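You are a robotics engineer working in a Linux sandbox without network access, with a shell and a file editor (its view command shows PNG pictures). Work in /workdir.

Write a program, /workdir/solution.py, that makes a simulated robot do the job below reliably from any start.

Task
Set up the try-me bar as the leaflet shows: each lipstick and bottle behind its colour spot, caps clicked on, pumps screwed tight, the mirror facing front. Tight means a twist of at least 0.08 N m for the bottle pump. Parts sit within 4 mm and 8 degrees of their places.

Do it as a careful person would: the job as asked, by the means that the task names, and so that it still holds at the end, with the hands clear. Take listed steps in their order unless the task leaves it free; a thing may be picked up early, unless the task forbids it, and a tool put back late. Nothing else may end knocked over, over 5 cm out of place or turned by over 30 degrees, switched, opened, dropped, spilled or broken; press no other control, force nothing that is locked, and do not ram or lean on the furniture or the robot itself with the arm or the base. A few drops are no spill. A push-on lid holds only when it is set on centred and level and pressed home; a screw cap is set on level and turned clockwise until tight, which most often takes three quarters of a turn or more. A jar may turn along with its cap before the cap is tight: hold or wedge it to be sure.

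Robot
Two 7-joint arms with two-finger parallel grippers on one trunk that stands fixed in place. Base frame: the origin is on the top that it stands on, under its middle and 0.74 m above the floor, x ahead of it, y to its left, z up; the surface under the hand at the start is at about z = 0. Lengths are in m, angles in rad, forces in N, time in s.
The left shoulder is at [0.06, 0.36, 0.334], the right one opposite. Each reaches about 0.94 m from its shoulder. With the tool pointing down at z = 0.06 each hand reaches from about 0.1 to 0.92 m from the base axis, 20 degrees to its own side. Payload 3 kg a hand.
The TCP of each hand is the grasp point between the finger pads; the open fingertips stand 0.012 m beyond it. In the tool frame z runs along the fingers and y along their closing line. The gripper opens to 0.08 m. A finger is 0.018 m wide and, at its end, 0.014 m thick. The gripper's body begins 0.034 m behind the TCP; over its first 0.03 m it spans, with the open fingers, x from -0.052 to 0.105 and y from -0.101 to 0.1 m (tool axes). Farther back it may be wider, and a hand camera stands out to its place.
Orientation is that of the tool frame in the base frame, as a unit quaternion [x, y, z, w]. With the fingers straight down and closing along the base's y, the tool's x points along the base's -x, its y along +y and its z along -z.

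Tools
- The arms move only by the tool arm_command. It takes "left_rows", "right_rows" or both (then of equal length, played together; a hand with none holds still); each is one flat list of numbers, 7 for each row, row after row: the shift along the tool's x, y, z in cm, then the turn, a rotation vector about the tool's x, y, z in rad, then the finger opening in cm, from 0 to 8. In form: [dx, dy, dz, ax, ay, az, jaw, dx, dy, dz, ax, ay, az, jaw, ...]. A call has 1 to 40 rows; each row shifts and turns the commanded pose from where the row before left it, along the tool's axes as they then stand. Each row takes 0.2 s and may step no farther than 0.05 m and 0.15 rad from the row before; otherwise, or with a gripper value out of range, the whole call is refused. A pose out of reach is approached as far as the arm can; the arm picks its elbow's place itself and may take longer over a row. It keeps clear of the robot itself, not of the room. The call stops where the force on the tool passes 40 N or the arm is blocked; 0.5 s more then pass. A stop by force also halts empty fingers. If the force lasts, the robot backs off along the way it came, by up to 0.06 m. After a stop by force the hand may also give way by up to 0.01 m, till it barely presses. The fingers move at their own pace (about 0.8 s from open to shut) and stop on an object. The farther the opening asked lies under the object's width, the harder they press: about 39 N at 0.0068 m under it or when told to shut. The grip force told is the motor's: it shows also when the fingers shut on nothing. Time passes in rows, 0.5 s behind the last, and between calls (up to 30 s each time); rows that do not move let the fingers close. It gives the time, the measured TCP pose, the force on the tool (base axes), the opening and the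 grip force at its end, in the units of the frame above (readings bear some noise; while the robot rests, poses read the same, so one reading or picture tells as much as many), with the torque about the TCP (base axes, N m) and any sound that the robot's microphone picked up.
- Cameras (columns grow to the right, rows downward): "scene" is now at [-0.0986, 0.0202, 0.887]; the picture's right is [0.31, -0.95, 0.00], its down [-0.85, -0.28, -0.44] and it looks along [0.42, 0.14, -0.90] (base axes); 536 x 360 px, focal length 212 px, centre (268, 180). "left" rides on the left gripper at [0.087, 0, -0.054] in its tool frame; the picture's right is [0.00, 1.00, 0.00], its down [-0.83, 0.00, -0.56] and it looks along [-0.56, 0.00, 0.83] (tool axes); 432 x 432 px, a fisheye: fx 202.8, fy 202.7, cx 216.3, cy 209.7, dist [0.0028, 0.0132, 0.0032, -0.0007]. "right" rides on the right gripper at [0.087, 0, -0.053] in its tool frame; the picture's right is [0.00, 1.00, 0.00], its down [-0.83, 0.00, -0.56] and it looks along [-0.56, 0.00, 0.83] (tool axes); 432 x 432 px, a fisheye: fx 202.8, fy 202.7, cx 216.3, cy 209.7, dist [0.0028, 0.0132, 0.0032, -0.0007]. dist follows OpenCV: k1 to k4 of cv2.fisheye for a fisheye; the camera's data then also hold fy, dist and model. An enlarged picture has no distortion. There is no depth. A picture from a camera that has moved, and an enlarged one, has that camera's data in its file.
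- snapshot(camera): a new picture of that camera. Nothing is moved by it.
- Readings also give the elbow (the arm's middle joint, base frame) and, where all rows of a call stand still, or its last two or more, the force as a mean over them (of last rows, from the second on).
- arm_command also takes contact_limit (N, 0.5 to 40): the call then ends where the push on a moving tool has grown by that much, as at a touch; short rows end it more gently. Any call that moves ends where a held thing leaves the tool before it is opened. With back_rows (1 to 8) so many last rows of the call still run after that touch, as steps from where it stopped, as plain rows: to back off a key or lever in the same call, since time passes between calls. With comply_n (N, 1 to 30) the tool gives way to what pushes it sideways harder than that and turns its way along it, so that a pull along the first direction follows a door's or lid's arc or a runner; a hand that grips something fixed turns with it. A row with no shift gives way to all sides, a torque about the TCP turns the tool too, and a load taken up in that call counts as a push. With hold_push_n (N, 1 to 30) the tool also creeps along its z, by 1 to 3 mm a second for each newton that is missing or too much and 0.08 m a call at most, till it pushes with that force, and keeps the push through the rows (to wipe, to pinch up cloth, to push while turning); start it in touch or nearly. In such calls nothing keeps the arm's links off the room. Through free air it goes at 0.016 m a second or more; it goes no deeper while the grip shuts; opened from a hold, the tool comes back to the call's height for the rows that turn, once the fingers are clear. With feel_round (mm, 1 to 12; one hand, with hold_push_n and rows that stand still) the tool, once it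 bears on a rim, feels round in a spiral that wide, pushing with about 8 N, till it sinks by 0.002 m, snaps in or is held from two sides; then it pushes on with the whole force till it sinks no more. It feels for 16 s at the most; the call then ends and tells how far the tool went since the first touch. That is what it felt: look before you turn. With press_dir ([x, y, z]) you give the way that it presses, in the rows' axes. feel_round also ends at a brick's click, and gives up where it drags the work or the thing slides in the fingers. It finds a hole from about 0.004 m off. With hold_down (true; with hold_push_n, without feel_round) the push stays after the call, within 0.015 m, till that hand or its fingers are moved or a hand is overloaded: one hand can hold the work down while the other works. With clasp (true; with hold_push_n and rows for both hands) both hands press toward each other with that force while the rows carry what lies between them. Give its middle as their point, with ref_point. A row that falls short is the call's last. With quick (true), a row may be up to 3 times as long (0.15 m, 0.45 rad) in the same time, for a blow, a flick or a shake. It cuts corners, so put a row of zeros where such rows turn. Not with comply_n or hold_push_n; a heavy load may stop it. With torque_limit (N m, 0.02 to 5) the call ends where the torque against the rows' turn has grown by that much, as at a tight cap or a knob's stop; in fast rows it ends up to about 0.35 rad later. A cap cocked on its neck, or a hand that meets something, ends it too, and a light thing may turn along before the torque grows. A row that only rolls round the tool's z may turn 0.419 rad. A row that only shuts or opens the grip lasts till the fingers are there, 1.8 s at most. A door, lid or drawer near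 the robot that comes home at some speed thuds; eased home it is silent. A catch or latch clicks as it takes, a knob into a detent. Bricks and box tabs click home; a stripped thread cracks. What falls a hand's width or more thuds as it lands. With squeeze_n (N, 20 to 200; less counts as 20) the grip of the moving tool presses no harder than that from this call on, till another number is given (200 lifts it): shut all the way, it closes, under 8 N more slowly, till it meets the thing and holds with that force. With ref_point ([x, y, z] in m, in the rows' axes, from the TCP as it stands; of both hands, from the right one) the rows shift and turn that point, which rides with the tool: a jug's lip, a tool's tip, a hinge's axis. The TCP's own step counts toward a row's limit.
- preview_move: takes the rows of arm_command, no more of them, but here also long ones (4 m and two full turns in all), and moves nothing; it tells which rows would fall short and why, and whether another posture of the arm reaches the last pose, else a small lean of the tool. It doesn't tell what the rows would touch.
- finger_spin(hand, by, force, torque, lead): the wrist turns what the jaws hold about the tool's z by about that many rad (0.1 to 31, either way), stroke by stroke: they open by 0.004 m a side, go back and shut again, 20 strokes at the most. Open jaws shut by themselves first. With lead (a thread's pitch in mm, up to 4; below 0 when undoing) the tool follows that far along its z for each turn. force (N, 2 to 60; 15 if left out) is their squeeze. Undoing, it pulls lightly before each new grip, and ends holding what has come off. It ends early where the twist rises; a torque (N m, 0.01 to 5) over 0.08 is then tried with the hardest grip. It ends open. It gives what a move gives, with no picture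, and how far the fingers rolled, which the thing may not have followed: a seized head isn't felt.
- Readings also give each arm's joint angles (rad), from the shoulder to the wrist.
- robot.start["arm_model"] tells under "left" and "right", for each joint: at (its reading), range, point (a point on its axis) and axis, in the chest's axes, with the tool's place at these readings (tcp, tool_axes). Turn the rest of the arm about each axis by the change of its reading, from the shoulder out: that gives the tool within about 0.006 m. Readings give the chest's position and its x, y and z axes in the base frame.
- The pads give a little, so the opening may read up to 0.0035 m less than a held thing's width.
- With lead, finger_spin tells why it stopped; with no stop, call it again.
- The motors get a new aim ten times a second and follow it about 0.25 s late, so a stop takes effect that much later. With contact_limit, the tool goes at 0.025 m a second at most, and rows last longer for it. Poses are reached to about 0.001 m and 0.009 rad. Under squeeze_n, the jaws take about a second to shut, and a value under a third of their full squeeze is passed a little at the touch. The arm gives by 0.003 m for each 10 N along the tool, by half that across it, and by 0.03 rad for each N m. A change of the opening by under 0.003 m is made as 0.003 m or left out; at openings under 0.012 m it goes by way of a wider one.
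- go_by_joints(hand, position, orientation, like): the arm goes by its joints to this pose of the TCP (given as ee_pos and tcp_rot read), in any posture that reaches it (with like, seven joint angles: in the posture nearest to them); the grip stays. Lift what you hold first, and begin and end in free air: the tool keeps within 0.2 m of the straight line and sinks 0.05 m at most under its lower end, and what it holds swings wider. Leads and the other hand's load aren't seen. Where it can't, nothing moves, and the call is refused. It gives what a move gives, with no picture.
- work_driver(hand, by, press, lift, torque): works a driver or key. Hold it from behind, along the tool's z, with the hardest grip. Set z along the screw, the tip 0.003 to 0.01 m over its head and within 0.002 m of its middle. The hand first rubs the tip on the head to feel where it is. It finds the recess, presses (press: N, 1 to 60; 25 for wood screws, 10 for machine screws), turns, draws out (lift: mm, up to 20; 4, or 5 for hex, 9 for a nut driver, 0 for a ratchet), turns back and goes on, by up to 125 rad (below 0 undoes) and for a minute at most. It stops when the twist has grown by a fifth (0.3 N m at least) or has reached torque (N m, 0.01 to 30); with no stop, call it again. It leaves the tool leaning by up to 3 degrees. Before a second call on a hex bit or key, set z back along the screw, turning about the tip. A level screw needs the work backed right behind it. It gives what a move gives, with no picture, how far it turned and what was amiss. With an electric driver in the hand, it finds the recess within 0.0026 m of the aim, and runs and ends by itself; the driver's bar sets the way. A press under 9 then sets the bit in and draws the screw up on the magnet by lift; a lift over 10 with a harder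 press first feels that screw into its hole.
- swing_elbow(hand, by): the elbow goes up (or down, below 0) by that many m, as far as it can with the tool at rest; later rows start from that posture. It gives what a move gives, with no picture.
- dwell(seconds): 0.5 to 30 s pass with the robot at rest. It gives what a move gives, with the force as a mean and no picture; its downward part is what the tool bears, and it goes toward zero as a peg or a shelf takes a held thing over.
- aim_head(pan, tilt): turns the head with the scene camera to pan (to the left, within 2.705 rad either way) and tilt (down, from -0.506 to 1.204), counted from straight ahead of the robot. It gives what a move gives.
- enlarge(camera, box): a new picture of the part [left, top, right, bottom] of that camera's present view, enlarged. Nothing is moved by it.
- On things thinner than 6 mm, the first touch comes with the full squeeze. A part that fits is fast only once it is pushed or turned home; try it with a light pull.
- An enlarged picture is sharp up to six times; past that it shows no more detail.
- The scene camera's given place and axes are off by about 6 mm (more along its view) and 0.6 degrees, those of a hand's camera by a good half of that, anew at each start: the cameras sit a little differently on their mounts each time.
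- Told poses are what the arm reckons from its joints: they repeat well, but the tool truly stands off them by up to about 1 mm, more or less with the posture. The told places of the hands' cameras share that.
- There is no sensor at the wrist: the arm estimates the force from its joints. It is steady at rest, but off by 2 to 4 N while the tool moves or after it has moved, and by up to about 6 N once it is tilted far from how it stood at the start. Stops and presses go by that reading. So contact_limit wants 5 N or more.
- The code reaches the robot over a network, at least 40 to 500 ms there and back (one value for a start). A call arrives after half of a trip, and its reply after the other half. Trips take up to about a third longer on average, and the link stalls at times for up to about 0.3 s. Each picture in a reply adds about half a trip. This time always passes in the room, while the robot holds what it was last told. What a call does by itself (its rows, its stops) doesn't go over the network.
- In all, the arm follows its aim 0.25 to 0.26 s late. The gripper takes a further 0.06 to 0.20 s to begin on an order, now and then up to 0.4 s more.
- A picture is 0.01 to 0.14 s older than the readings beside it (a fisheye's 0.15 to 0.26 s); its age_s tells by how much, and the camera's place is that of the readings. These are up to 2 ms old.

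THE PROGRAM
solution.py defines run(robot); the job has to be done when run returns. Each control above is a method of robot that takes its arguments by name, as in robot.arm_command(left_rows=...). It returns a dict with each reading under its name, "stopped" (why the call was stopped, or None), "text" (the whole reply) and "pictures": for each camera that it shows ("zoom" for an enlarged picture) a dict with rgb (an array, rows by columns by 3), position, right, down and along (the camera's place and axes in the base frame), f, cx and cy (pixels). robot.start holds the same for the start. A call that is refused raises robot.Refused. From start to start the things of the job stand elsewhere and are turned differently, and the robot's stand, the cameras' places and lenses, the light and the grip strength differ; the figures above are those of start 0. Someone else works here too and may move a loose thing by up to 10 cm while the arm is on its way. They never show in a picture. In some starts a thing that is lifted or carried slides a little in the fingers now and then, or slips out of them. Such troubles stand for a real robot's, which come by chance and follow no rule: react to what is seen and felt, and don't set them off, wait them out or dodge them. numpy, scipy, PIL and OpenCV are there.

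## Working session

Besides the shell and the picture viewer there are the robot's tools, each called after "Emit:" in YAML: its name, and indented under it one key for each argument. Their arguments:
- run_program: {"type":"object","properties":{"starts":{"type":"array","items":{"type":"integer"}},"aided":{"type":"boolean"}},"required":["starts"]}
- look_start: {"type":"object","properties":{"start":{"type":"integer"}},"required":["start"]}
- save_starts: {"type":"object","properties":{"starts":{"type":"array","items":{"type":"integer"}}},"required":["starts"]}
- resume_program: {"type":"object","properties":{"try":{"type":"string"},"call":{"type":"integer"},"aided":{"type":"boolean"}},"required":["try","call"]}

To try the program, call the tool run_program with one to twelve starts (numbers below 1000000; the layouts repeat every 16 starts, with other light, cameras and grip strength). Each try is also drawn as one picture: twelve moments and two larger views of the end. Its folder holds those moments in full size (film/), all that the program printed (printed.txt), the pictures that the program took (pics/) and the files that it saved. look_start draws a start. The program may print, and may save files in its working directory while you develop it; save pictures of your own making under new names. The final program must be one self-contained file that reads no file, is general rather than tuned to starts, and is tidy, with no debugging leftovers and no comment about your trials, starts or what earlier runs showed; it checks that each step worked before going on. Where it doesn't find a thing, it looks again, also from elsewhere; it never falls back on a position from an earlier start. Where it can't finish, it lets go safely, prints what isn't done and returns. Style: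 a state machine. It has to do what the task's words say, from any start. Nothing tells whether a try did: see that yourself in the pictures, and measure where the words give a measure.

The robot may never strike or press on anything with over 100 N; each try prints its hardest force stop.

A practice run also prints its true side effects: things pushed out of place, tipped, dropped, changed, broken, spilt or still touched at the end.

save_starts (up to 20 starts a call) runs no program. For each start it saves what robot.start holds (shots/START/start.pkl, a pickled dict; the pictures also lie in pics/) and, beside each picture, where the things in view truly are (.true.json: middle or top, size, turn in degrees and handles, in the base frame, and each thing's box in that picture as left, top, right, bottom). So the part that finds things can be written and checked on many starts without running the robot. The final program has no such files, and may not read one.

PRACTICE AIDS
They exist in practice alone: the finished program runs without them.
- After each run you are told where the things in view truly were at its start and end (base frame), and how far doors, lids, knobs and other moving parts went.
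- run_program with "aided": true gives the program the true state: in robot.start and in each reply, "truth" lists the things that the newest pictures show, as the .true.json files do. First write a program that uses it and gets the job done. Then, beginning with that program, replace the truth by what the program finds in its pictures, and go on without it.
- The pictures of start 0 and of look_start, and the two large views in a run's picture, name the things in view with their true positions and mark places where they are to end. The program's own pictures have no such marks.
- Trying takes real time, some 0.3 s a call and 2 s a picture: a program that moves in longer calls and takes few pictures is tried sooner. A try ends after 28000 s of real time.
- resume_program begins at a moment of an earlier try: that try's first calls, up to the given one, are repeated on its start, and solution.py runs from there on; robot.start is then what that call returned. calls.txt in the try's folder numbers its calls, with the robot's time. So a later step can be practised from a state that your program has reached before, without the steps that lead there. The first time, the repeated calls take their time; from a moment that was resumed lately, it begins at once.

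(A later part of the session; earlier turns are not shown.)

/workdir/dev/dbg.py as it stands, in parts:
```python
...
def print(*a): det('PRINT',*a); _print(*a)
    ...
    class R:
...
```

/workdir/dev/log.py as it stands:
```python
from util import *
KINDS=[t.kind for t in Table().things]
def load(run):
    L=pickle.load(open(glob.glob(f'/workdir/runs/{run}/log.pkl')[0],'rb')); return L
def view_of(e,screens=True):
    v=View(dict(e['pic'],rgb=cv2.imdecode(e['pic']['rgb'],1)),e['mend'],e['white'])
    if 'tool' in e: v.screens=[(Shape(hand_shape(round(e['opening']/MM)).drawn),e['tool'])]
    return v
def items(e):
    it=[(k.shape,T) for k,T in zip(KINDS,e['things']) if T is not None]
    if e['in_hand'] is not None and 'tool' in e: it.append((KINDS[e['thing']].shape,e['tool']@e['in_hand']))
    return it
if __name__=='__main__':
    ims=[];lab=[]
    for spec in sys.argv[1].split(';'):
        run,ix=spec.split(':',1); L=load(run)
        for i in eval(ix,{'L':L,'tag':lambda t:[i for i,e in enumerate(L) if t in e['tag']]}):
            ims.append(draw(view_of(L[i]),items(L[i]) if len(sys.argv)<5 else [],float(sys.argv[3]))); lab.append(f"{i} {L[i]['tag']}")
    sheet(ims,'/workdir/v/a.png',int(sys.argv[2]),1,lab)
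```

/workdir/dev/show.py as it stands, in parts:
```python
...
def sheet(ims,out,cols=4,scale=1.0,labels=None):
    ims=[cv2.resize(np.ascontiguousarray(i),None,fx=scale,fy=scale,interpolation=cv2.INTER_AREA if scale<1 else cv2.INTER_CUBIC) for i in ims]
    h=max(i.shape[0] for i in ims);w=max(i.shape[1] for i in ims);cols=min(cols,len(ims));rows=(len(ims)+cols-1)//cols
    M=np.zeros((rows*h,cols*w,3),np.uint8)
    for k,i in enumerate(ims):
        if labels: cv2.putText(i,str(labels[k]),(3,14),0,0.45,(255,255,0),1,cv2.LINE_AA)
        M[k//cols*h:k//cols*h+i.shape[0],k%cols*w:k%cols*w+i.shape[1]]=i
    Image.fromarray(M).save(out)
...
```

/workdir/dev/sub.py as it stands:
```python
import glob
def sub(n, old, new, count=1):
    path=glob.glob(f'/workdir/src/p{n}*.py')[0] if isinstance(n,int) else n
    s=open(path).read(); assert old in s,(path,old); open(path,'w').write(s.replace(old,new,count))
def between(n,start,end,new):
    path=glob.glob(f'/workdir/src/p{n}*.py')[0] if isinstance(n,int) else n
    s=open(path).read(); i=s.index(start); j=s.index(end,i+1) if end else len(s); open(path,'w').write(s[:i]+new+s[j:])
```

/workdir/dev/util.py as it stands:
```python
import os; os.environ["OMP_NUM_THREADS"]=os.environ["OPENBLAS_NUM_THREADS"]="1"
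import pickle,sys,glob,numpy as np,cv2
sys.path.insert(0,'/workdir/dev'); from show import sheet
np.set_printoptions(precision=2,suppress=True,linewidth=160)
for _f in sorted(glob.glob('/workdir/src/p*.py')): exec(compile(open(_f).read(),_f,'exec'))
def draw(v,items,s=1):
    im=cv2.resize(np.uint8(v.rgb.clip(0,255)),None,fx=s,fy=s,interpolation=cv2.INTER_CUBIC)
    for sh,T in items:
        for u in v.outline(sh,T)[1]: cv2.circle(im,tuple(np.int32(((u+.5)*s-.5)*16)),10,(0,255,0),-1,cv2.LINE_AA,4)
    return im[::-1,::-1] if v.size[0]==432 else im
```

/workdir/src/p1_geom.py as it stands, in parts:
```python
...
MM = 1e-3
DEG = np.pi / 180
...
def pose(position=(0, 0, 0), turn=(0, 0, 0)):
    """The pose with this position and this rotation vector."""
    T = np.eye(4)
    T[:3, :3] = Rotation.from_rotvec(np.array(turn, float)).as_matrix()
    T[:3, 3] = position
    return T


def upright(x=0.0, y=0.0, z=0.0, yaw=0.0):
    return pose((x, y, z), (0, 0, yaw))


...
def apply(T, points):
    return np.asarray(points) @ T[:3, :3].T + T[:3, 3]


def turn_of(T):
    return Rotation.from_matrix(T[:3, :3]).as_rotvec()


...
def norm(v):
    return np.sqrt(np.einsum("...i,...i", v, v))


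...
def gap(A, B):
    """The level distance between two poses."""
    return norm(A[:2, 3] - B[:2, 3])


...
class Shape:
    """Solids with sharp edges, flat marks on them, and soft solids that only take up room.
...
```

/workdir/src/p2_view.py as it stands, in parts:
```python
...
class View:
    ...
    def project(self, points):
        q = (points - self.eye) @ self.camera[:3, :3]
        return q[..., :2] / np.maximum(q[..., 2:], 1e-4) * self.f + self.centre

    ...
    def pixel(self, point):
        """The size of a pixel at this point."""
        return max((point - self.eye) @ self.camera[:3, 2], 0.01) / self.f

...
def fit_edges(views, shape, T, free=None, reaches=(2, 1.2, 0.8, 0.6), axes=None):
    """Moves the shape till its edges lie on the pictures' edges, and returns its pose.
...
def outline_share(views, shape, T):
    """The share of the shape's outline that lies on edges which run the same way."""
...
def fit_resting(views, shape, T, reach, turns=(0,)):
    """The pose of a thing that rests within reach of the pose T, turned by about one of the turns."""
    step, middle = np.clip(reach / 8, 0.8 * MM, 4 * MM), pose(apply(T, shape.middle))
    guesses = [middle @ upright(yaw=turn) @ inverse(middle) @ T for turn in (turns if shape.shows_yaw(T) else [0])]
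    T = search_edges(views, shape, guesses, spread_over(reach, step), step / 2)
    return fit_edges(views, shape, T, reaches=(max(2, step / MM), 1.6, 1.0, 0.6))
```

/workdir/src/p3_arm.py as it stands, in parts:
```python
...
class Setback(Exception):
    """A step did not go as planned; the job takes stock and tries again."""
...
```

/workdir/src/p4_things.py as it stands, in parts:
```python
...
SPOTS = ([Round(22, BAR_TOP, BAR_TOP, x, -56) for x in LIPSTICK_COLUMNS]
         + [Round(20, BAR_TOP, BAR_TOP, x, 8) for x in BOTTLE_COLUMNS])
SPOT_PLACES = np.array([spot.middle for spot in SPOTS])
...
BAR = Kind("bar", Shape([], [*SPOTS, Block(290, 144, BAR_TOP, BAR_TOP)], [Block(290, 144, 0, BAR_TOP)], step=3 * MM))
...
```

Emit:
run_program:
  starts: [0,5]
  aided: true

```text
start 0: the program ran to its end; ended at 1847 s after 1067 calls; force stops 0; side effects: tb lip0 is still touched; picture: runs/017_start0/film.png
truly, at the start (base frame, m): try-me bar middle [0.369, 0.036, 0.016], turned -95.0 degrees; ruby tester lipstick middle [0.454, 0.269, 0.035], turned -114.0 degrees; coral tester lipstick middle [0.334, 0.216, 0.035], turned -17.0 degrees; petal tester lipstick middle [0.386, 0.258, 0.035], turned -124.0 degrees; plum tester lipstick middle [0.253, 0.235, 0.035], turned -99.0 degrees; buff tester bottle middle [0.543, -0.147, 0.037], turned -104.0 degrees; pecan tester bottle middle [0.318, -0.178, 0.037], turned 139.0 degrees; tester mirror middle [0.416, 0.469, 0.067], turned -95.0 degrees; swab pot middle [0.607, -0.157, 0.039], turned 51.0 degrees; bottle pump middle [0.185, -0.155, 0.052], turned -52.0 degrees; bottle pump middle [0.224, -0.206, 0.052], turned -52.0 degrees; mirror rest middle [0.413, 0.469, 0.011], turned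 -95.0 degrees; try-me bar leaflet middle [0.589, 0.127, 0.133], turned -90.0 degrees; broad security case middle [0.445, -0.39, 0.038], turned -86.0 degrees
truly, at the end (base frame, m): try-me bar middle [0.369, 0.036, 0.016], turned -95.0 degrees; ruby tester lipstick middle [0.352, 0.138, 0.074], turned -95.0 degrees; coral tester lipstick middle [0.344, 0.072, 0.051], turned 85.0 degrees; petal tester lipstick middle [0.339, 0.006, 0.051], turned -95.0 degrees; plum tester lipstick middle [0.332, -0.059, 0.051], turned 85.0 degrees; buff tester bottle middle [0.418, 0.145, 0.047], turned 176.0 degrees; pecan tester bottle middle [0.31, -0.169, 0.037], turned 142.0 degrees; tester mirror middle [0.418, -0.004, 0.073], turned -94.0 degrees; swab pot middle [0.399, -0.079, 0.051], turned -14.0 degrees; lipstick cap middle [0.248, 0.11, 0.021], turned 140.0 degrees; lipstick cap middle [0.215, 0.054, 0.021], turned 85.0 degrees; lipstick cap middle [0.25, -0.031, 0.021], turned 82.0 degrees; lipstick cap middle [0.186, -0.031, 0.021], turned 84.0 degrees; bottle pump middle [0.418, 0.145, 0.068], turned 161.0 degrees; try-me bar leaflet middle [0.589, 0.127, 0.133], turned -90.0 degrees; mirror rest middle [0.412, 0.469, 0.011], turned -94.0 degrees
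seat: the pecan bottle does not go down into its place
seat: the bar is not where it was
seat: the pecan bottle does not go down into its place
seat: the bar is not where it was
seat: the bar is not where it was
seat: the bar is not where it was
seat: the bar is not where it was
seat: the bar is not where it was
seat: the bar is not where it was
seat: the bar is not where it was
seat: the bar is not where it was
Not done: pecan bottle, pump of the pecan bottle, ruby lipstick, cap of the ruby lipstick, cap of the coral lipstick, cap of the petal lipstick, cap of the plum lipstick

start 5: the program ran to its end; ended at 1805 s after 924 calls; force stops 0; side effects: none; picture: runs/017_start5/film.png
truly, at the start (base frame, m): try-me bar middle [0.325, 0.063, 0.016], turned -95.0 degrees; ruby tester lipstick middle [0.363, 0.247, 0.035], turned -75.0 degrees; coral tester lipstick middle [0.217, 0.28, 0.035], turned -103.0 degrees; petal tester lipstick middle [0.443, 0.16, 0.035], turned -85.0 degrees; plum tester lipstick middle [0.292, 0.387, 0.035], turned -81.0 degrees; buff tester bottle middle [0.326, -0.249, 0.037], turned -112.0 degrees; pecan tester bottle middle [0.292, -0.184, 0.037], turned -55.0 degrees; tester mirror middle [0.467, 0.358, 0.067], turned -76.0 degrees; swab pot middle [0.404, -0.149, 0.039], turned 164.0 degrees; lipstick cap middle [0.17, 0.221, 0.021], turned 7.0 degrees; lipstick cap middle [0.196, 0.171, 0.021], turned 125.0 degrees; lipstick cap middle [0.158, 0.082, 0.021], turned 72.0 degrees; bottle pump middle [0.171, -0.152, 0.052], turned -53.0 degrees; bottle pump middle [0.209, -0.203, 0.052], turned -53.0 degrees; try-me bar leaflet middle [0.581, 0.058, 0.133], turned -87.0 degrees; mirror rest middle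 [0.464, 0.357, 0.011], turned -76.0 degrees
truly, at the end (base frame, m): try-me bar middle [0.325, 0.063, 0.016], turned -95.0 degrees; ruby tester lipstick middle [0.306, 0.163, 0.051], turned -5.0 degrees; coral tester lipstick middle [0.217, 0.28, 0.035], turned -103.0 degrees; petal tester lipstick middle [0.293, 0.033, 0.051], turned 85.0 degrees; plum tester lipstick middle [0.287, -0.033, 0.051], turned 85.0 degrees; buff tester bottle middle [0.375, 0.171, 0.047], turned -94.0 degrees; pecan tester bottle middle [0.369, 0.105, 0.047], turned -4.0 degrees; tester mirror middle [0.373, 0.022, 0.073], turned -95.0 degrees; swab pot middle [0.354, -0.052, 0.051], turned 159.0 degrees; lipstick cap middle [0.17, 0.221, 0.021], turned 7.0 degrees; lipstick cap middle [0.293, 0.033, 0.073], turned -16.0 degrees; lipstick cap middle [0.287, -0.033, 0.073], turned -112.0 degrees; lipstick cap middle [0.306, 0.163, 0.073], turned 33.0 degrees; bottle pump middle [0.369, 0.105, 0.068], turned 177.0 degrees; bottle pump middle [0.375, 0.171, 0.068], turned 176.0 degrees; shipping label middle [0.17, 0.74, 0.075], turned -90.0 degrees
reach: the right arm did not get there (out of reach)
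reach: the right arm did not get there (out of reach)
choose: the coral lipstick is not in sight, or not in reach
choose: the coral lipstick is not in sight, or not in reach
choose: the coral lipstick is not in sight, or not in reach
Not done: coral lipstick, cap of the coral lipstick
```

```bash
cd /workdir; grep -v "'by'" runs/017_start0/detail.txt | cut -c1-170 | sed -n 1,48p; echo ....; grep -E "joints|PRINT|PREVIEW|UNREACH|==|MOVED" runs/017_start5/detail.txt | cut -c1-260
```

```text
    joints [-0.5 -0.5 -0.9  2.  -0.4  1.4  0.3]
    joints [-0.8 -0.3 -0.7  2.  -0.2  1.4  0.2]
    joints [-1.9 -0.3  0.2  2.   0.1  1.4 -0. ]
survey t=170.1 wall 0.738 bar[368  37] lea[496 126] pec[ 319 -177] buf[ 545 -145] rub[451 268] cor[332 217] pet[385 260] plu[251 235] pum[ 204 -180] pum[ 185 -155] pum[ 2
== t=170.1 pecan bottle->pecan bottle right cost 10.4 h54 tilt24 at [ 319. -177.] cpu 0.4
  close#26 reach share 0.48 [0.4 2.  0.2][-0.3  0.   0.6]
  close#27 reach share 0.55 [-0.2 -0.1 -0.1][ 0.  -0.  -0.1]
    t=226.7 r {'contact': 8} p=[ 317.8 -176.5   54.3] F=[-0.5, 1.2, 0.8] o=46.0/0.0  
  close#28 grip share 0.50 [0.1 3.  0. ][ 0. -0. -0.]
      true-nominal (cam,y,up) [ 1.4 -0.1  0.6] tilt 0 nominal tilt 0.2
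  load#29 share 0.54 [-0.7  2.4  0.5][-0. -0.  0.]
  bar#30 share 0.57 [-0.9  0.2 -0.7][ 0.   0.  -0.2]
      true-nominal (cam,y,up) [1.2 0.5 0.6] tilt 1 nominal tilt 0.3
  load#31 share 0.55 [-0.2  2.4  0.3][-0. -0.  0.]
  bar#32 share 0.49 [-0.  -4.8  0.6][0.  0.  0.2]
    t=252.9 r {'contact': 6} p=[408.9  84.1  85. ] F=[-1.9, 1.2, 0.6] o=35.9/38.7 TOUCH 
    t=254.4 r {'contact': 9} p=[408.6  83.3  85.1] F=[-2.0, 0.6, 1.6] o=35.9/38.8 TOUCH 
      true-nominal (cam,y,up) [1.8 0.3 1.1] tilt 1 nominal tilt 0.4
  load#33 share 0.52 [-0.1  2.   0.3][-0. -0.  0.]
  bar#34 share 0.51 [-1.   0.6 -0.4][ 0.   0.  -0.2]
      true-nominal (cam,y,up) [1.3 0.2 0.6] tilt 0 nominal tilt 0.2
  load#35 share 0.54 [-0.   1.8  0.4][-0. -0.  0.]
  bar#36 share 0.47 [-0.5 -5.3  0.2][0.  0.  0.3]
    t=272.6 r {'contact': 6} p=[408.2  83.2  85.2] F=[-0.6, -0.1, 2.0] o=35.9/38.6 TOUCH 
    t=274.2 r {'contact': 9} p=[408.3  83.5  85.2] F=[0.4, -0.4, 3.0] o=35.9/38.9 TOUCH 
      true-nominal (cam,y,up) [1.6 0.9 1. ] tilt 1 nominal tilt 0.4
  load#37 share 0.56 [0.3 1.7 0. ][-0.  0.  0.]
  bar#38 share 0.46 [-1.3  0.6 -0.8][ 0.   0.  -0.2]
      true-nominal (cam,y,up) [1.3 0.5 1.2] tilt 1 nominal tilt 0.5
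  load#39 share 0.44 [ 1.4  1.8 -1.6][ 0.  0. -0.]
  bar#40 share 0.44 [-0.3 -5.2  0.4][0.  0.  0.1]
    t=288.9 r {'contact': 6} p=[405.6  82.7  84.9] F=[0.3, 0.4, 0.2] o=35.9/39.1 TOUCH 
    t=290.4 r {'contact': 9} p=[405.7  82.7  84.8] F=[0.6, 1.0, 0.8] o=35.9/38.7 TOUCH 
PRINT seat: the pecan bottle does not go down into its place
      true-nominal (cam,y,up) [0.6 0.1 0.6] tilt 0 nominal tilt 0.3
  load#41 share 0.61 [ 2.2  1.9 -2.9][ 0.  0. -0.]
      true-nominal (cam,y,up) [ 0.8 -0.3  0.8] tilt 0 nominal tilt 0.2
  load#42 share 0.62 [ 2.7  2.  -3.1][ 0.  0. -0.]
    t=308.0 r {'contact': 6} p=[ 318.2 -174.    53.4] F=[1.6, 2.4, 1.2] o=35.9/39.0 TOUCH 
    t=309.5 r {'contact': 9} p=[ 318.1 -173.8   53.3] F=[-0.2, 2.7, 1.8] o=35.9/39.1 TOUCH 
  MOVED pecan tester bottle [ 0.32 -0.17  0.04] tilt 0 from [array([ 0.32, -0.18,  0.04])] seen at inspect/look_closely 43
  close#43 inspect share 0.58 [-2.1 -0.4 -0.9][ 0.9 -0.  -2. ]
== t=322.2 pecan bottle->pecan bottle right cost 10.4 h54 tilt24 at [ 317. -173.] cpu 0.3
  close#45 reach share 0.57 [-0.   0.3 -0. ][ 0.3 -0.  -0.6]
    t=346.4 r {'contact': 8} p=[ 317.1 -173.    54.5] F=[-0.2, 1.1, 0.9] o=45.0/0.1  
  close#46 grip share 0.41 [-0.4  2.2 -0.2][-2.3  0.   5.2]
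      true-nominal (cam,y,up) [1.8 0.  0.1] tilt 0 nominal tilt 0.1
  load#47 share 0.36 [-2.5  2.2  4.3][0. 0. 0.]
....
    joints [-0.3 -0.6 -1.   2.  -0.5  1.5  0.4]
    joints [-0.6 -0.4 -0.8  2.  -0.3  1.4  0.2]
== t=156.4 pecan bottle->pecan bottle left cost 8.0 h60 tilt12 at [ 291. -184.] cpu 0.5
== t=241.3 buff bottle->buff bottle right cost 13.4 h54 tilt24 at [ 326. -248.] cpu 0.2
    joints [-1.2 -0.3 -0.3  2.1 -0.1  1.4  0.1]
== t=298.6 pump->pump of the pecan bottle left cost 7.3 h14 tilt0 at [ 170. -152.] cpu 1.3
    joints [-0.7 -0.4 -0.8  2.  -0.3  1.4  0.2]
== t=371.7 pump->pump of the pecan bottle left cost 6.1 h14 tilt0 at [367. 106.] cpu 0.3
  PREVIEW left hand would fall short: row 11, 12, 13, 14, 15 (row 11: the arm would meet the other arm; short by 0.011 m and 0.052 rad; another posture of the arm reaches the last pose)
  UNREACHABLE left [ 0.37 -0.54  0.97] rows 25
  PREVIEW left hand would fall short: row 11, 12, 13, 14, 15 (row 11: the arm would meet the other arm; short by 0.011 m and 0.052 rad; another posture of the arm reaches the last pose)
  UNREACHABLE left [ 0.37 -0.54  0.97] rows 25
== t=536.1 pump->pump of the buff bottle left cost 11.7 h18 tilt12 at [ 209. -203.] cpu 0.7
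    joints [-0.8 -0.3 -0.7  2.  -0.2  1.4  0.2]
== t=637.8 pump->pump of the buff bottle left cost 6.9 h14 tilt0 at [373. 172.] cpu 0.3
== t=804.2 swab pot->swab pot right cost 0.2 h51 tilt0 at [ 405. -149.] cpu 0.5
    joints [-1.2 -0.3 -0.4  2.1 -0.1  1.3  0.1]
== t=858.8 mirror->mirror left cost 3.3 h110 tilt0 at [462. 358.] cpu 0.2
== t=914.3 plum lipstick->plum lipstick left cost 10.6 h41 tilt36 at [291. 387.] cpu 0.2
    joints [-1.  -0.3 -0.5  2.  -0.1  1.4  0.1]
  PREVIEW right hand would fall short: row 9, 10, 11, 12, 13, 14, 15, 16, 17, 18, 19, 20, 21, 22, 23, 24 (row 9: the arm would meet the robot's body; short by 0.019 m and 0.017 rad; another posture of the arm reaches the last pose)
  UNREACHABLE right [0.48 1.32 0.94] rows 24
== t=974.8 ruby lipstick->ruby lipstick right cost 13.8 h41 tilt24 at [362. 248.] cpu 0.4
PRINT reach: the right arm did not get there (out of reach)
    joints [-2.8  1.4  2.2  1.9 -1.2  2.1  0.9]
  PREVIEW right hand would fall short: row 9, 10, 11, 12, 13, 14, 15, 16, 17, 20, 21, 22, 23, 24 (row 9: the arm would meet the other arm; short by 0.012 m and 0.017 rad; another posture of the arm reaches the last pose)
  UNREACHABLE right [0.48 1.32 0.94] rows 24
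== t=1076.9 ruby lipstick->ruby lipstick right cost 13.8 h41 tilt24 at [362. 248.] cpu 0.3
PRINT reach: the right arm did not get there (out of reach)
    joints [-2.8  1.4  2.2  1.9 -1.2  2.1  0.9]
  PREVIEW right hand would fall short: row 20, 21, 22, 23, 24 (row 20: the arm would meet the other arm; short by 0.035 m and 0.593 rad; another posture of the arm reaches the last pose)
  UNREACHABLE right [0.48 1.32 0.94] rows 24
== t=1187.8 ruby lipstick->ruby lipstick right cost 13.8 h41 tilt24 at [362. 248.] cpu 0.3
    joints [-2.8  1.4  2.2  1.9 -1.1  2.1  0.9]
  PREVIEW right hand would fall short: row 10, 11, 12, 13, 14, 15, 16, 17 (row 10: the arm would meet the other arm; short by 0.004 m and 0.017 rad; another posture of the arm reaches the last pose)
  UNREACHABLE right [0.52 1.09 1.17] rows 22
  PREVIEW right hand would fall short: row 20, 21, 22, 23, 24 (row 20: the arm would meet the other arm; short by 0.031 m and 0.524 rad; another posture of the arm reaches the last pose)
  UNREACHABLE right [0.48 1.32 0.94] rows 24
== t=1282.2 petal lipstick->petal lipstick left cost 27.4 h41 tilt24 at [442. 161.] cpu 0.4
  PREVIEW right hand would fall short: row 10, 11, 12, 13, 14, 15, 16, 17 (row 10: the arm would meet the other arm; short by 0.036 m and 0.14 rad; another posture of the arm reaches the last pose)
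  UNREACHABLE right [0.52 1.09 1.17] rows 22
  PREVIEW right hand would fall short: row 9, 10, 11, 12, 13, 14, 15, 16, 17, 18, 19, 20, 21, 22, 23, 24 (row 9: the arm would meet the other arm; short by 0.021 m and 0.035 rad; another posture of the arm reaches the last pose)
  UNREACHABLE right [0.48 1.32 0.94] rows 24
PRINT choose: the coral lipstick is not in sight, or not in reach
  PREVIEW right hand would fall short: row 10, 11, 12, 13, 14, 15, 16, 17 (row 10: the arm would meet the other arm; short by 0.036 m and 0.14 rad; another posture of the arm reaches the last pose)
  UNREACHABLE right [0.52 1.09 1.17] rows 22
  PREVIEW right hand would fall short: row 9, 10, 11, 12, 13, 14, 15, 16, 17, 20, 21, 22, 23, 24 (row 9: the arm would meet the other arm; short by 0.021 m and 0.035 rad; another posture of the arm reaches the last pose)
  UNREACHABLE right [0.48 1.32 0.94] rows 24
PRINT choose: the coral lipstick is not in sight, or not in reach
  PREVIEW right hand would fall short: row 10, 11, 12, 13, 14, 15, 16, 17 (row 10: the arm would meet the other arm; short by 0.027 m and 0.105 rad; another posture of the arm reaches the last pose)
  UNREACHABLE right [0.52 1.09 1.17] rows 22
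  PREVIEW right hand would fall short: row 9, 10, 11, 12, 13, 14, 15, 16, 17, 20, 21, 22, 23, 24 (row 9: the arm would meet the other arm; short by 0.012 m and 0.017 rad; another posture of the arm reaches the last pose)
  UNREACHABLE right [0.48 1.32 0.94] rows 24
PRINT choose: the coral lipstick is not in sight, or not in reach
== t=1558.6 cap->cap of the plum lipstick right cost 6.2 h32 tilt0 at [158.  82.] cpu 4.0
    joints [-1.2 -0.3 -0.3  2.1 -0.1  1.3  0.1]
== t=1640.1 cap->cap of the petal lipstick right cost 6.4 h32 tilt0 at [195. 172.] cpu 1.9
    joints [-1.1 -0.3 -0.4  2.  -0.1  1.4  0.1]
  PREVIEW right hand would fall short: row 6, 7, 8, 9, 10, 11, 12, 13, 14, 15, 16, 17, 18, 19, 20, 21 (row 6: joint 2 at its end (1 is at the shoulder); short by 0.158 m and 0.105 rad; another posture of the arm reaches the last pose)
  UNREACHABLE right [ 0.58  1.13 -2.01] rows 21
== t=1734.3 cap->cap of the ruby lipstick right cost 9.3 h32 tilt12 at [114.  91.] cpu 0.7
    joints [-0.8 -0.3 -0.7  2.  -0.2  1.4  0.2]
PRINT Not done: coral lipstick, cap of the coral lipstick
```

```bash
cd /workdir && python3 dev/log.py "017_start0:[27,28,30,31,32,36]" 3 1.2; python3 - <<'E'
import sys; sys.path.insert(0,'dev')
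from log import *
for r in ('017_start0','016_start0','015_start0'):
    L=load(r)
    for h in ('left','right'):
        m=[e['mend'] for e in L if e['hand']==h][-1]; print(r,h,m[:3,3]*1000,turn_of(m)/DEG)
E
```

```text
017_start0 left [-4.11 -1.83 -1.09] [-0.49  0.31  0.06]
017_start0 right [ 0.56  2.53 10.29] [-1.07 -0.12 -0.91]
016_start0 left [-3.99 -1.96 -1.43] [-0.51  0.29 -0.06]
016_start0 right [ 4.25  8.04 13.3 ] [ 0.19 -0.97 -0.98]
015_start0 left [-3.92 -1.9  -1.46] [-0.49  0.29 -0.08]
015_start0 right [ 4.52  8.46 13.43] [ 0.26 -1.06 -0.92]
```

View /workdir/v/a.png

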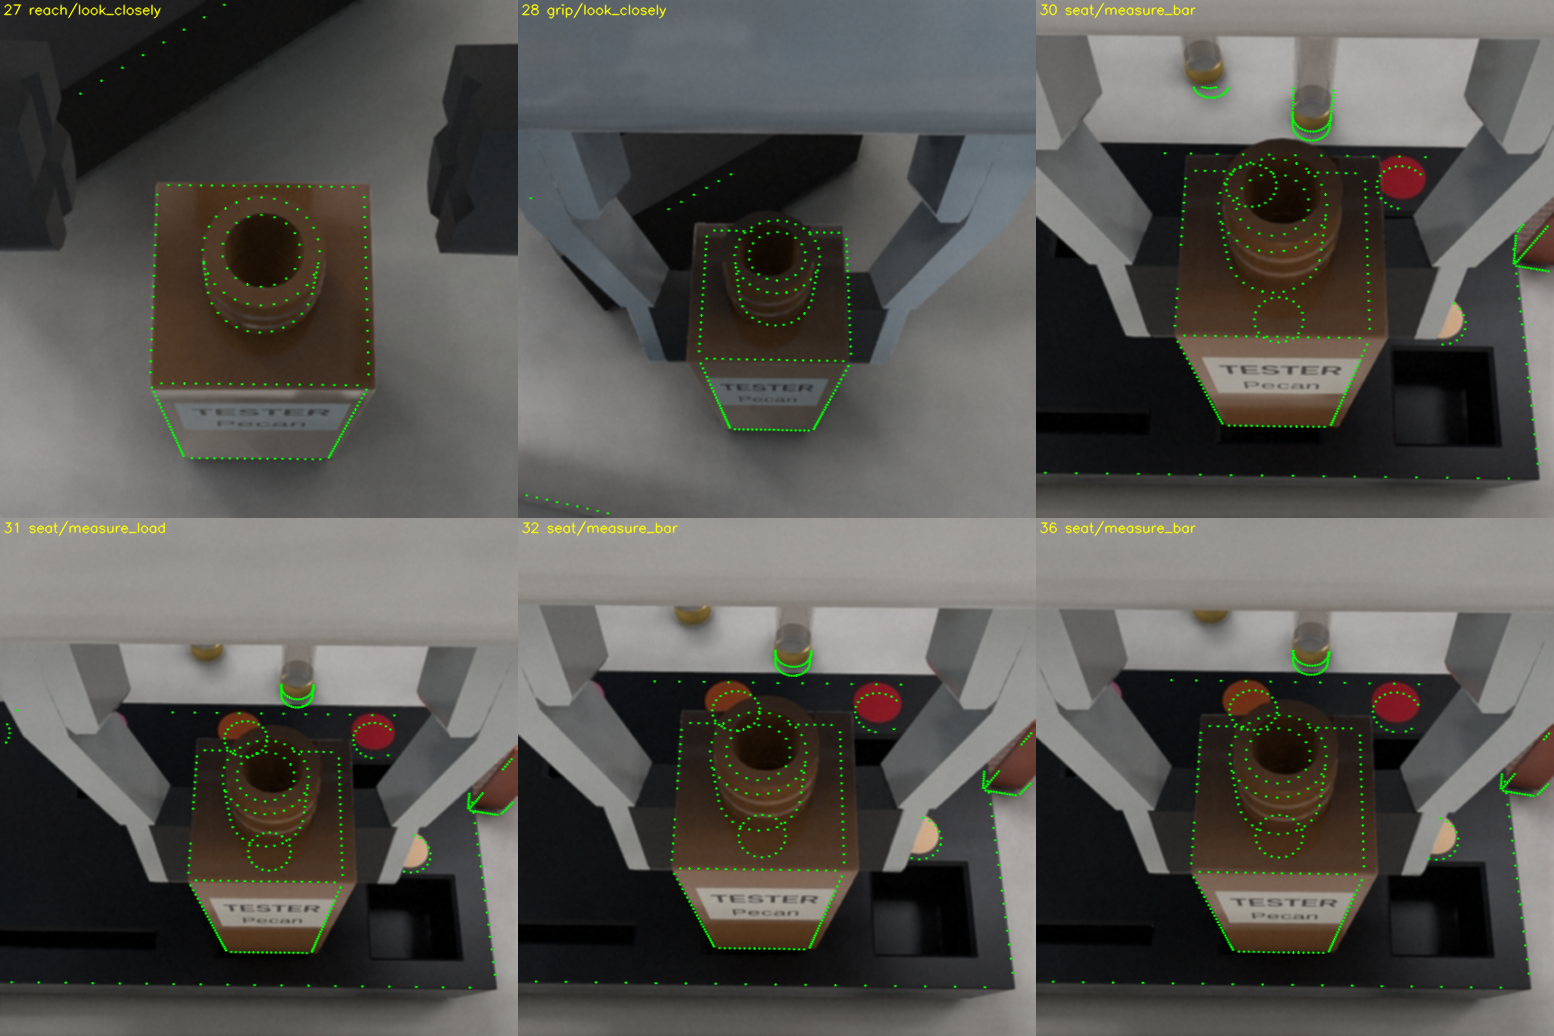

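```bash
cd /workdir && cat > dev/cal1.py <<'E'
from log import *
def cal(run,h,show=False):
    L=load(run); E=[e for e in L if e['hand']==h and e['tag'].startswith('calibrate/look_from')]
    bar=[e for e in L if e['tag'].startswith('survey')][0]['things'][0]; S=[]
    for e in E:
        v=view_of(e); T=fit_resting([v],BAR.shape,e['things'][0],25*MM); T=fit_edges([v],BAR.shape,T,[1]*6,(4,3,2,1.2,.8,.6)); S.append((v,v.project(apply(T,SPOT_PLACES)),outline_share([v],BAR.shape,T),T))
    if show: sheet([draw(v,[(BAR.shape,T)]) for v,_,_,T in S],'/workdir/v/a.png',3,1)
    def misses(x,pri=True):
        sp=apply(bar@upright(x[6],x[7],0,x[8]),SPOT_PLACES)
        for v,*_ in S: v.camera=v.told@pose(x[:3],x[3:6])
        r=[(v.project(sp)-p).ravel()*v.pixel(sp.mean(0))/(.3*MM) for v,p,*_ in S]
        return np.concatenate([x[:3]/(6*MM),x[3:6]/(.6*DEG),*r]) if pri else r
    x=least_squares(misses,np.zeros(9),x_scale=MM,loss='soft_l1').x
    print(run,h,x[:3]*1000,x[3:6]/DEG,'bar',x[6:8]*1000,'share',np.array([s[2] for s in S]),'rms',np.array([np.sqrt(np.mean(r**2))*.3 for r in misses(x,False)]))
if __name__=='__main__':
    for r in sys.argv[1:]:
        for h in('left','right'): cal(r,h,True)
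E
python3 dev/cal1.py 016_start1 016_start2 016_start3 016_start4 016_start5 017_start5 016_start0 017_start0
```

```text
016_start1 left [ -3.65  -3.07 -10.61] [-0.05  0.45 -0.1 ] bar [-0.56  0.14] share [0.79 0.89 0.53 0.71 0.64] rms [0.34 0.26 1.63 1.63 1.02]
016_start1 right [ 2.74  0.35 -5.01] [ 0.05 -0.05  0.09] bar [0. 0.] share [0.94 0.96 0.89 0.85 0.86] rms [0.2  0.09 0.15 0.13 0.16]
016_start2 left [-3.4  -2.36  2.36] [-0.27 -0.34  0.1 ] bar [ 0.21 -0.02] share [0.94 0.89 0.76 0.72 0.89] rms [0.14 0.12 0.14 0.16 0.17]
016_start2 right [ 2.76 -3.36 -3.23] [ 0.44 -0.7  -0.17] bar [ 0. -0.] share [0.94 0.92 0.82 0.77 0.87] rms [0.23 0.18 0.18 0.12 0.16]
016_start3 left [-3.72  4.24 -4.65] [-0.29  0.47 -0.08] bar [-0.4  -0.55] share [0.94 0.89 0.56 0.67 0.95] rms [0.18 0.21 0.93 1.42 0.31]
016_start3 right [-3.84 -1.35  0.43] [-0.33 -0.09  0.06] bar [0. 0.] share [0.92 0.92 0.79 0.77 0.89] rms [0.13 0.1  0.13 0.12 0.1 ]
016_start4 left [1.79 0.01 2.09] [-0.53 -0.39 -0.16] bar [ 0.53 -0.14] share [0.92 0.96 0.93 0.76 0.92] rms [0.21 0.17 0.25 0.54 0.16]
016_start4 right [-2.94  1.16 -3.72] [-0.2  -0.01 -0.03] bar [ 0. -0.] share [0.89 0.95 0.92 0.84 0.85] rms [0.15 0.16 0.27 0.17 0.23]
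016_start5 left [ 1.6   2.04 -2.01] [-0.09 -0.17  0.18] bar [-0.96 -0.87] share [0.93 0.88 0.82 0.74 0.91] rms [0.24 0.12 0.14 0.1  0.13]
016_start5 right [-0.73 -0.5  -4.21] [-0.12 -0.42  0.12] bar [-0. -0.] share [0.95 0.95 0.84 0.91 0.85] rms [0.35 0.19 0.16 0.31 0.32]
017_start5 left [ 0.85  1.84 -2.11] [-0.15 -0.05  0.31] bar [-0.9  -0.69] share [0.92 0.88 0.82 0.77 0.92] rms [0.27 0.24 0.09 0.16 0.13]
017_start5 right [-1.04 -0.46 -4.63] [-0.15 -0.38  0.17] bar [ 0. -0.] share [0.95 0.95 0.89 0.89 0.91] rms [0.17 0.11 0.12 0.39 0.31]
016_start0 left [-4.   -1.96 -1.43] [-0.51  0.29 -0.06] bar [ 0.3  -0.52] share [0.95 0.95 0.89 0.77 0.95] rms [0.41 0.28 0.25 0.23 0.19]
016_start0 right [ 3.31  5.07 11.67] [-0.46 -1.06 -0.44] bar [-0.47  0.84] share [0.88 0.39 0.53 0.78 0.43] rms [0.44 1.31 1.34 1.05 2.24]
017_start0 left [-4.12 -1.83 -1.08] [-0.49  0.31  0.06] bar [ 1.86 -1.45] share [0.95 0.95 0.9  0.79 0.96] rms [0.24 0.17 0.32 0.2  0.23]
017_start0 right [-0.89  5.07 13.3 ] [-0.28 -0.   -0.8 ] bar [0.38 0.39] share [0.42 0.65 0.53 0.78 0.67] rms [0.98 0.45 1.41 0.57 0.88]
```

View /workdir/v/a.png

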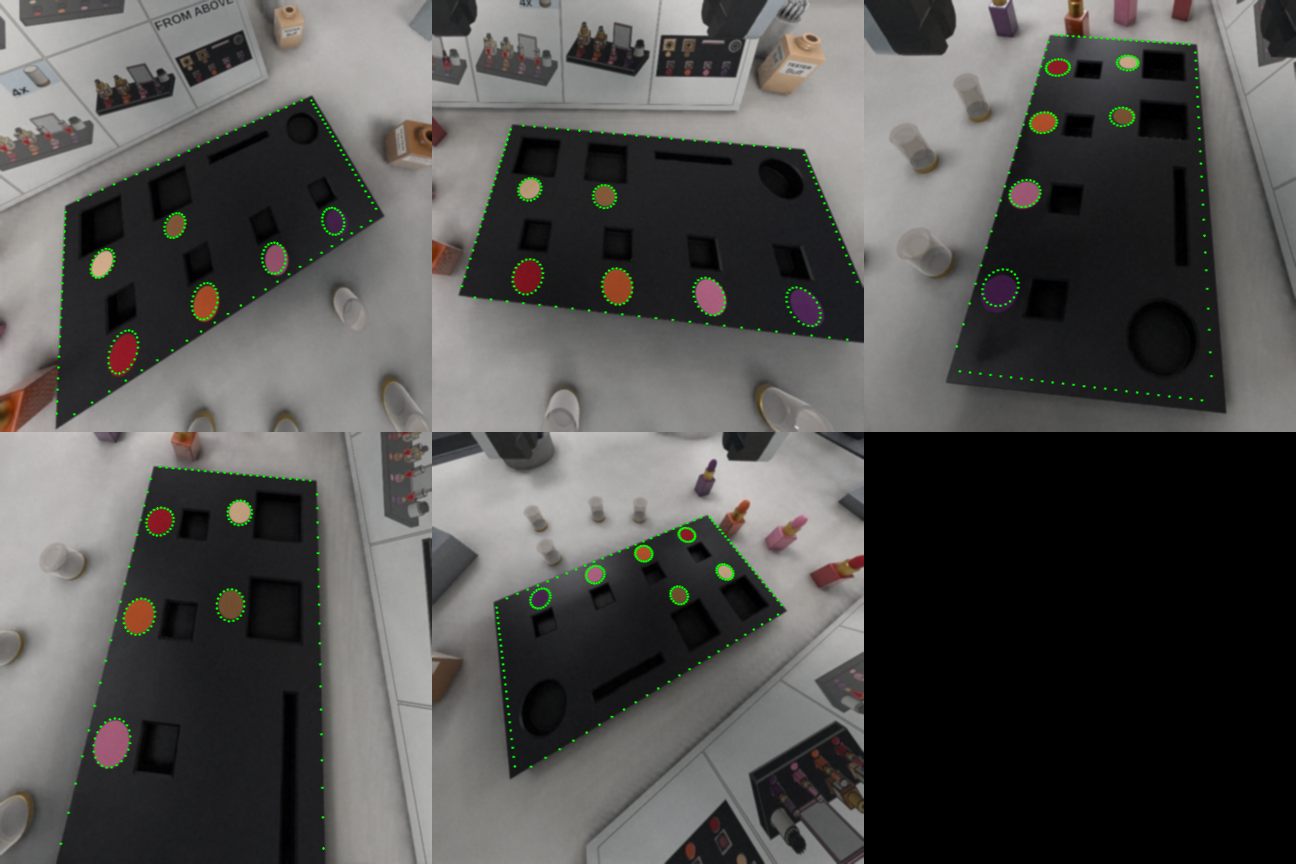

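```bash
cd /workdir/dev && cat > e2.py <<'E'
from sub import *
between(5,'def calibrate','def spot_order','''def spots_seen(view, bar, reach):
    """The bar's spots that the view shows clearly: the place of each on the bar, and its pixel."""
    bar = fit_resting([view], BAR.shape, bar, 2 * reach)
    for spot in (Shape([spot], period=0) for spot in SPOTS):
        T = fit_resting([view], spot, bar, reach)
        if outline_share([view], spot, T) > 0.55:
            yield spot.middle, view.project(apply(T, spot.middle))


def calibrate(camera, views, bar, doubt):
    """Mends the camera, and its views, from the bar's spots. Returns the bar's pose, which may be off by doubt."""
    def bar_at(x):
        return bar @ upright(x[6], x[7], 0, x[8])

    def misses(x):
        for view in views:
            view.camera = view.told @ pose(x[:3], x[3:6])
        return np.concatenate([x[:3] / (6 * MM), x[3:6] / (0.6 * DEG), x[6:] / doubt,
                               *((view.project(apply(bar_at(x), spot)) - pixel) * view.pixel(apply(bar, spot)) / (0.3 * MM)
                                 for view, spot, pixel in sights)])

    best = np.zeros(9)
    for reach in (15 * MM, 6 * MM, 3 * MM):
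        sights = [(view, *sight) for view in views for sight in spots_seen(view, bar_at(best), reach)]
        best = least_squares(misses, best, x_scale=MM, loss="soft_l1").x
        met = (norm(misses(best)[9:].reshape(-1, 2)) < 3).sum()
    if met < 3.5 * len(views):
        raise Setback(f"the {camera.name} camera does not show the bar well enough")
    colours = np.concatenate([view.rgb[::4, ::4].reshape(-1, 3) for view in views])
    camera.mend = pose(best[:3], best[3:6])
    camera.white[:] = np.median(colours[colours.sum(1) > np.median(colours.sum(1))], 0)
    return bar_at(best)


''')
E
python3 e2.py; cat > cal2.py <<'E'
from log import *
import types,time
_ls=least_squares
def least_squares(f,*a,**k):
    r=_ls(f,*a,**k); R.append(r); return r
for run in sys.argv[1:]:
    L=load(run); bar=None
    for h in('left','right','scene'):
        E=[e for e in L if e['hand']==h and (e['tag'].startswith('calibrate/look_from') or e['tag']=='calibrate')]
        if bar is None: bar=E[0]['things'][0]
        cam=types.SimpleNamespace(name=h,white=np.zeros(3)); R=[]; t=time.time()
        bar=calibrate(cam,[view_of(e) for e in E],bar,1e-5 if h=='scene' else .05)
        r=norm(R[-1].fun[9:].reshape(-1,2))*.3
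        print(run,h,cam.mend[:3,3]*1000,turn_of(cam.mend)/DEG,bar[:2,3]*1000,'n',[(len(q.fun)-9)//2 for q in R],'rms %.2f max %.2f'%(np.sqrt(np.mean(r**2)),r.max()),'%.1fs'%(time.time()-t))
E
python3 cal2.py 016_start0 017_start0 016_start1 016_start2 016_start3 016_start4 016_start5 017_start5
```

```text
Traceback (most recent call last):
  File "/workdir/dev/cal2.py", line 13, in <module>
    r=norm(R[-1].fun[9:].reshape(-1,2))*.3
           ~^^^^
IndexError: list index out of range
```

```bash
cd /workdir/dev && sed -i 's/^for run in sys.argv/import util; util.least_squares=least_squares\nfor run in sys.argv/' cal2.py && python3 cal2.py 016_start0 017_start0 016_start1 016_start2 016_start3 016_start4 016_start5 017_start5
```

```text
016_start0 left [-3.11 -2.31 -0.61] [-0.49  0.13 -0.13] [367.69  36.96] n [25, 25, 25] rms 0.31 max 0.71 0.9sTraceback (most recent call last):
  File "/workdir/dev/cal2.py", line 13, in <module>
    bar=calibrate(cam,[view_of(e) for e in E],bar,1e-5 if h=='scene' else .05)
  File "/workdir/src/p5_find.py", line 76, in calibrate
    raise Setback(f"the {camera.name} camera does not show the bar well enough")
util.Setback: the right camera does not show the bar well enough
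```

```bash
cd /workdir/dev && cat > cal3.py <<'E'
from log import *
L=load('016_start0'); ims=[]
for e in [e for e in L if e['hand']=='right' and e['tag'].startswith('calibrate/look_from')]:
    v=view_of(e); bar=fit_resting([v],BAR.shape,e['things'][0],.03); it=[]
    for spot in (Shape([s],period=0) for s in SPOTS):
        T=fit_resting([v],spot,bar,.015); it.append((spot,T)); print(round(outline_share([v],spot,T),2),round(gap(T,bar)*1000),end=' | ')
    print(); ims.append(draw(v,it))
sheet(ims,'/workdir/v/a.png',3,1)
E
python3 cal3.py
```

```text
0.82 3 | 0.82 3 | 0.82 4 | 0.82 6 | 0.8 2 | 0.67 0 | 
0.82 3 | 0.82 0 | 0.82 3 | 0.82 6 | 0.8 4 | 0.8 3 | 
0.82 2 | 0.82 1 | 0.82 3 | 0.82 6 | 0.8 3 | 0.63 3 | 
0.82 2 | 0.82 0 | 0.82 2 | 0.0 21 | 0.8 3 | 0.45 2 | 
0.48 3 | 0.82 3 | 0.82 5 | 0.82 8 | 0.8 1 | 0.8 2 | 
```

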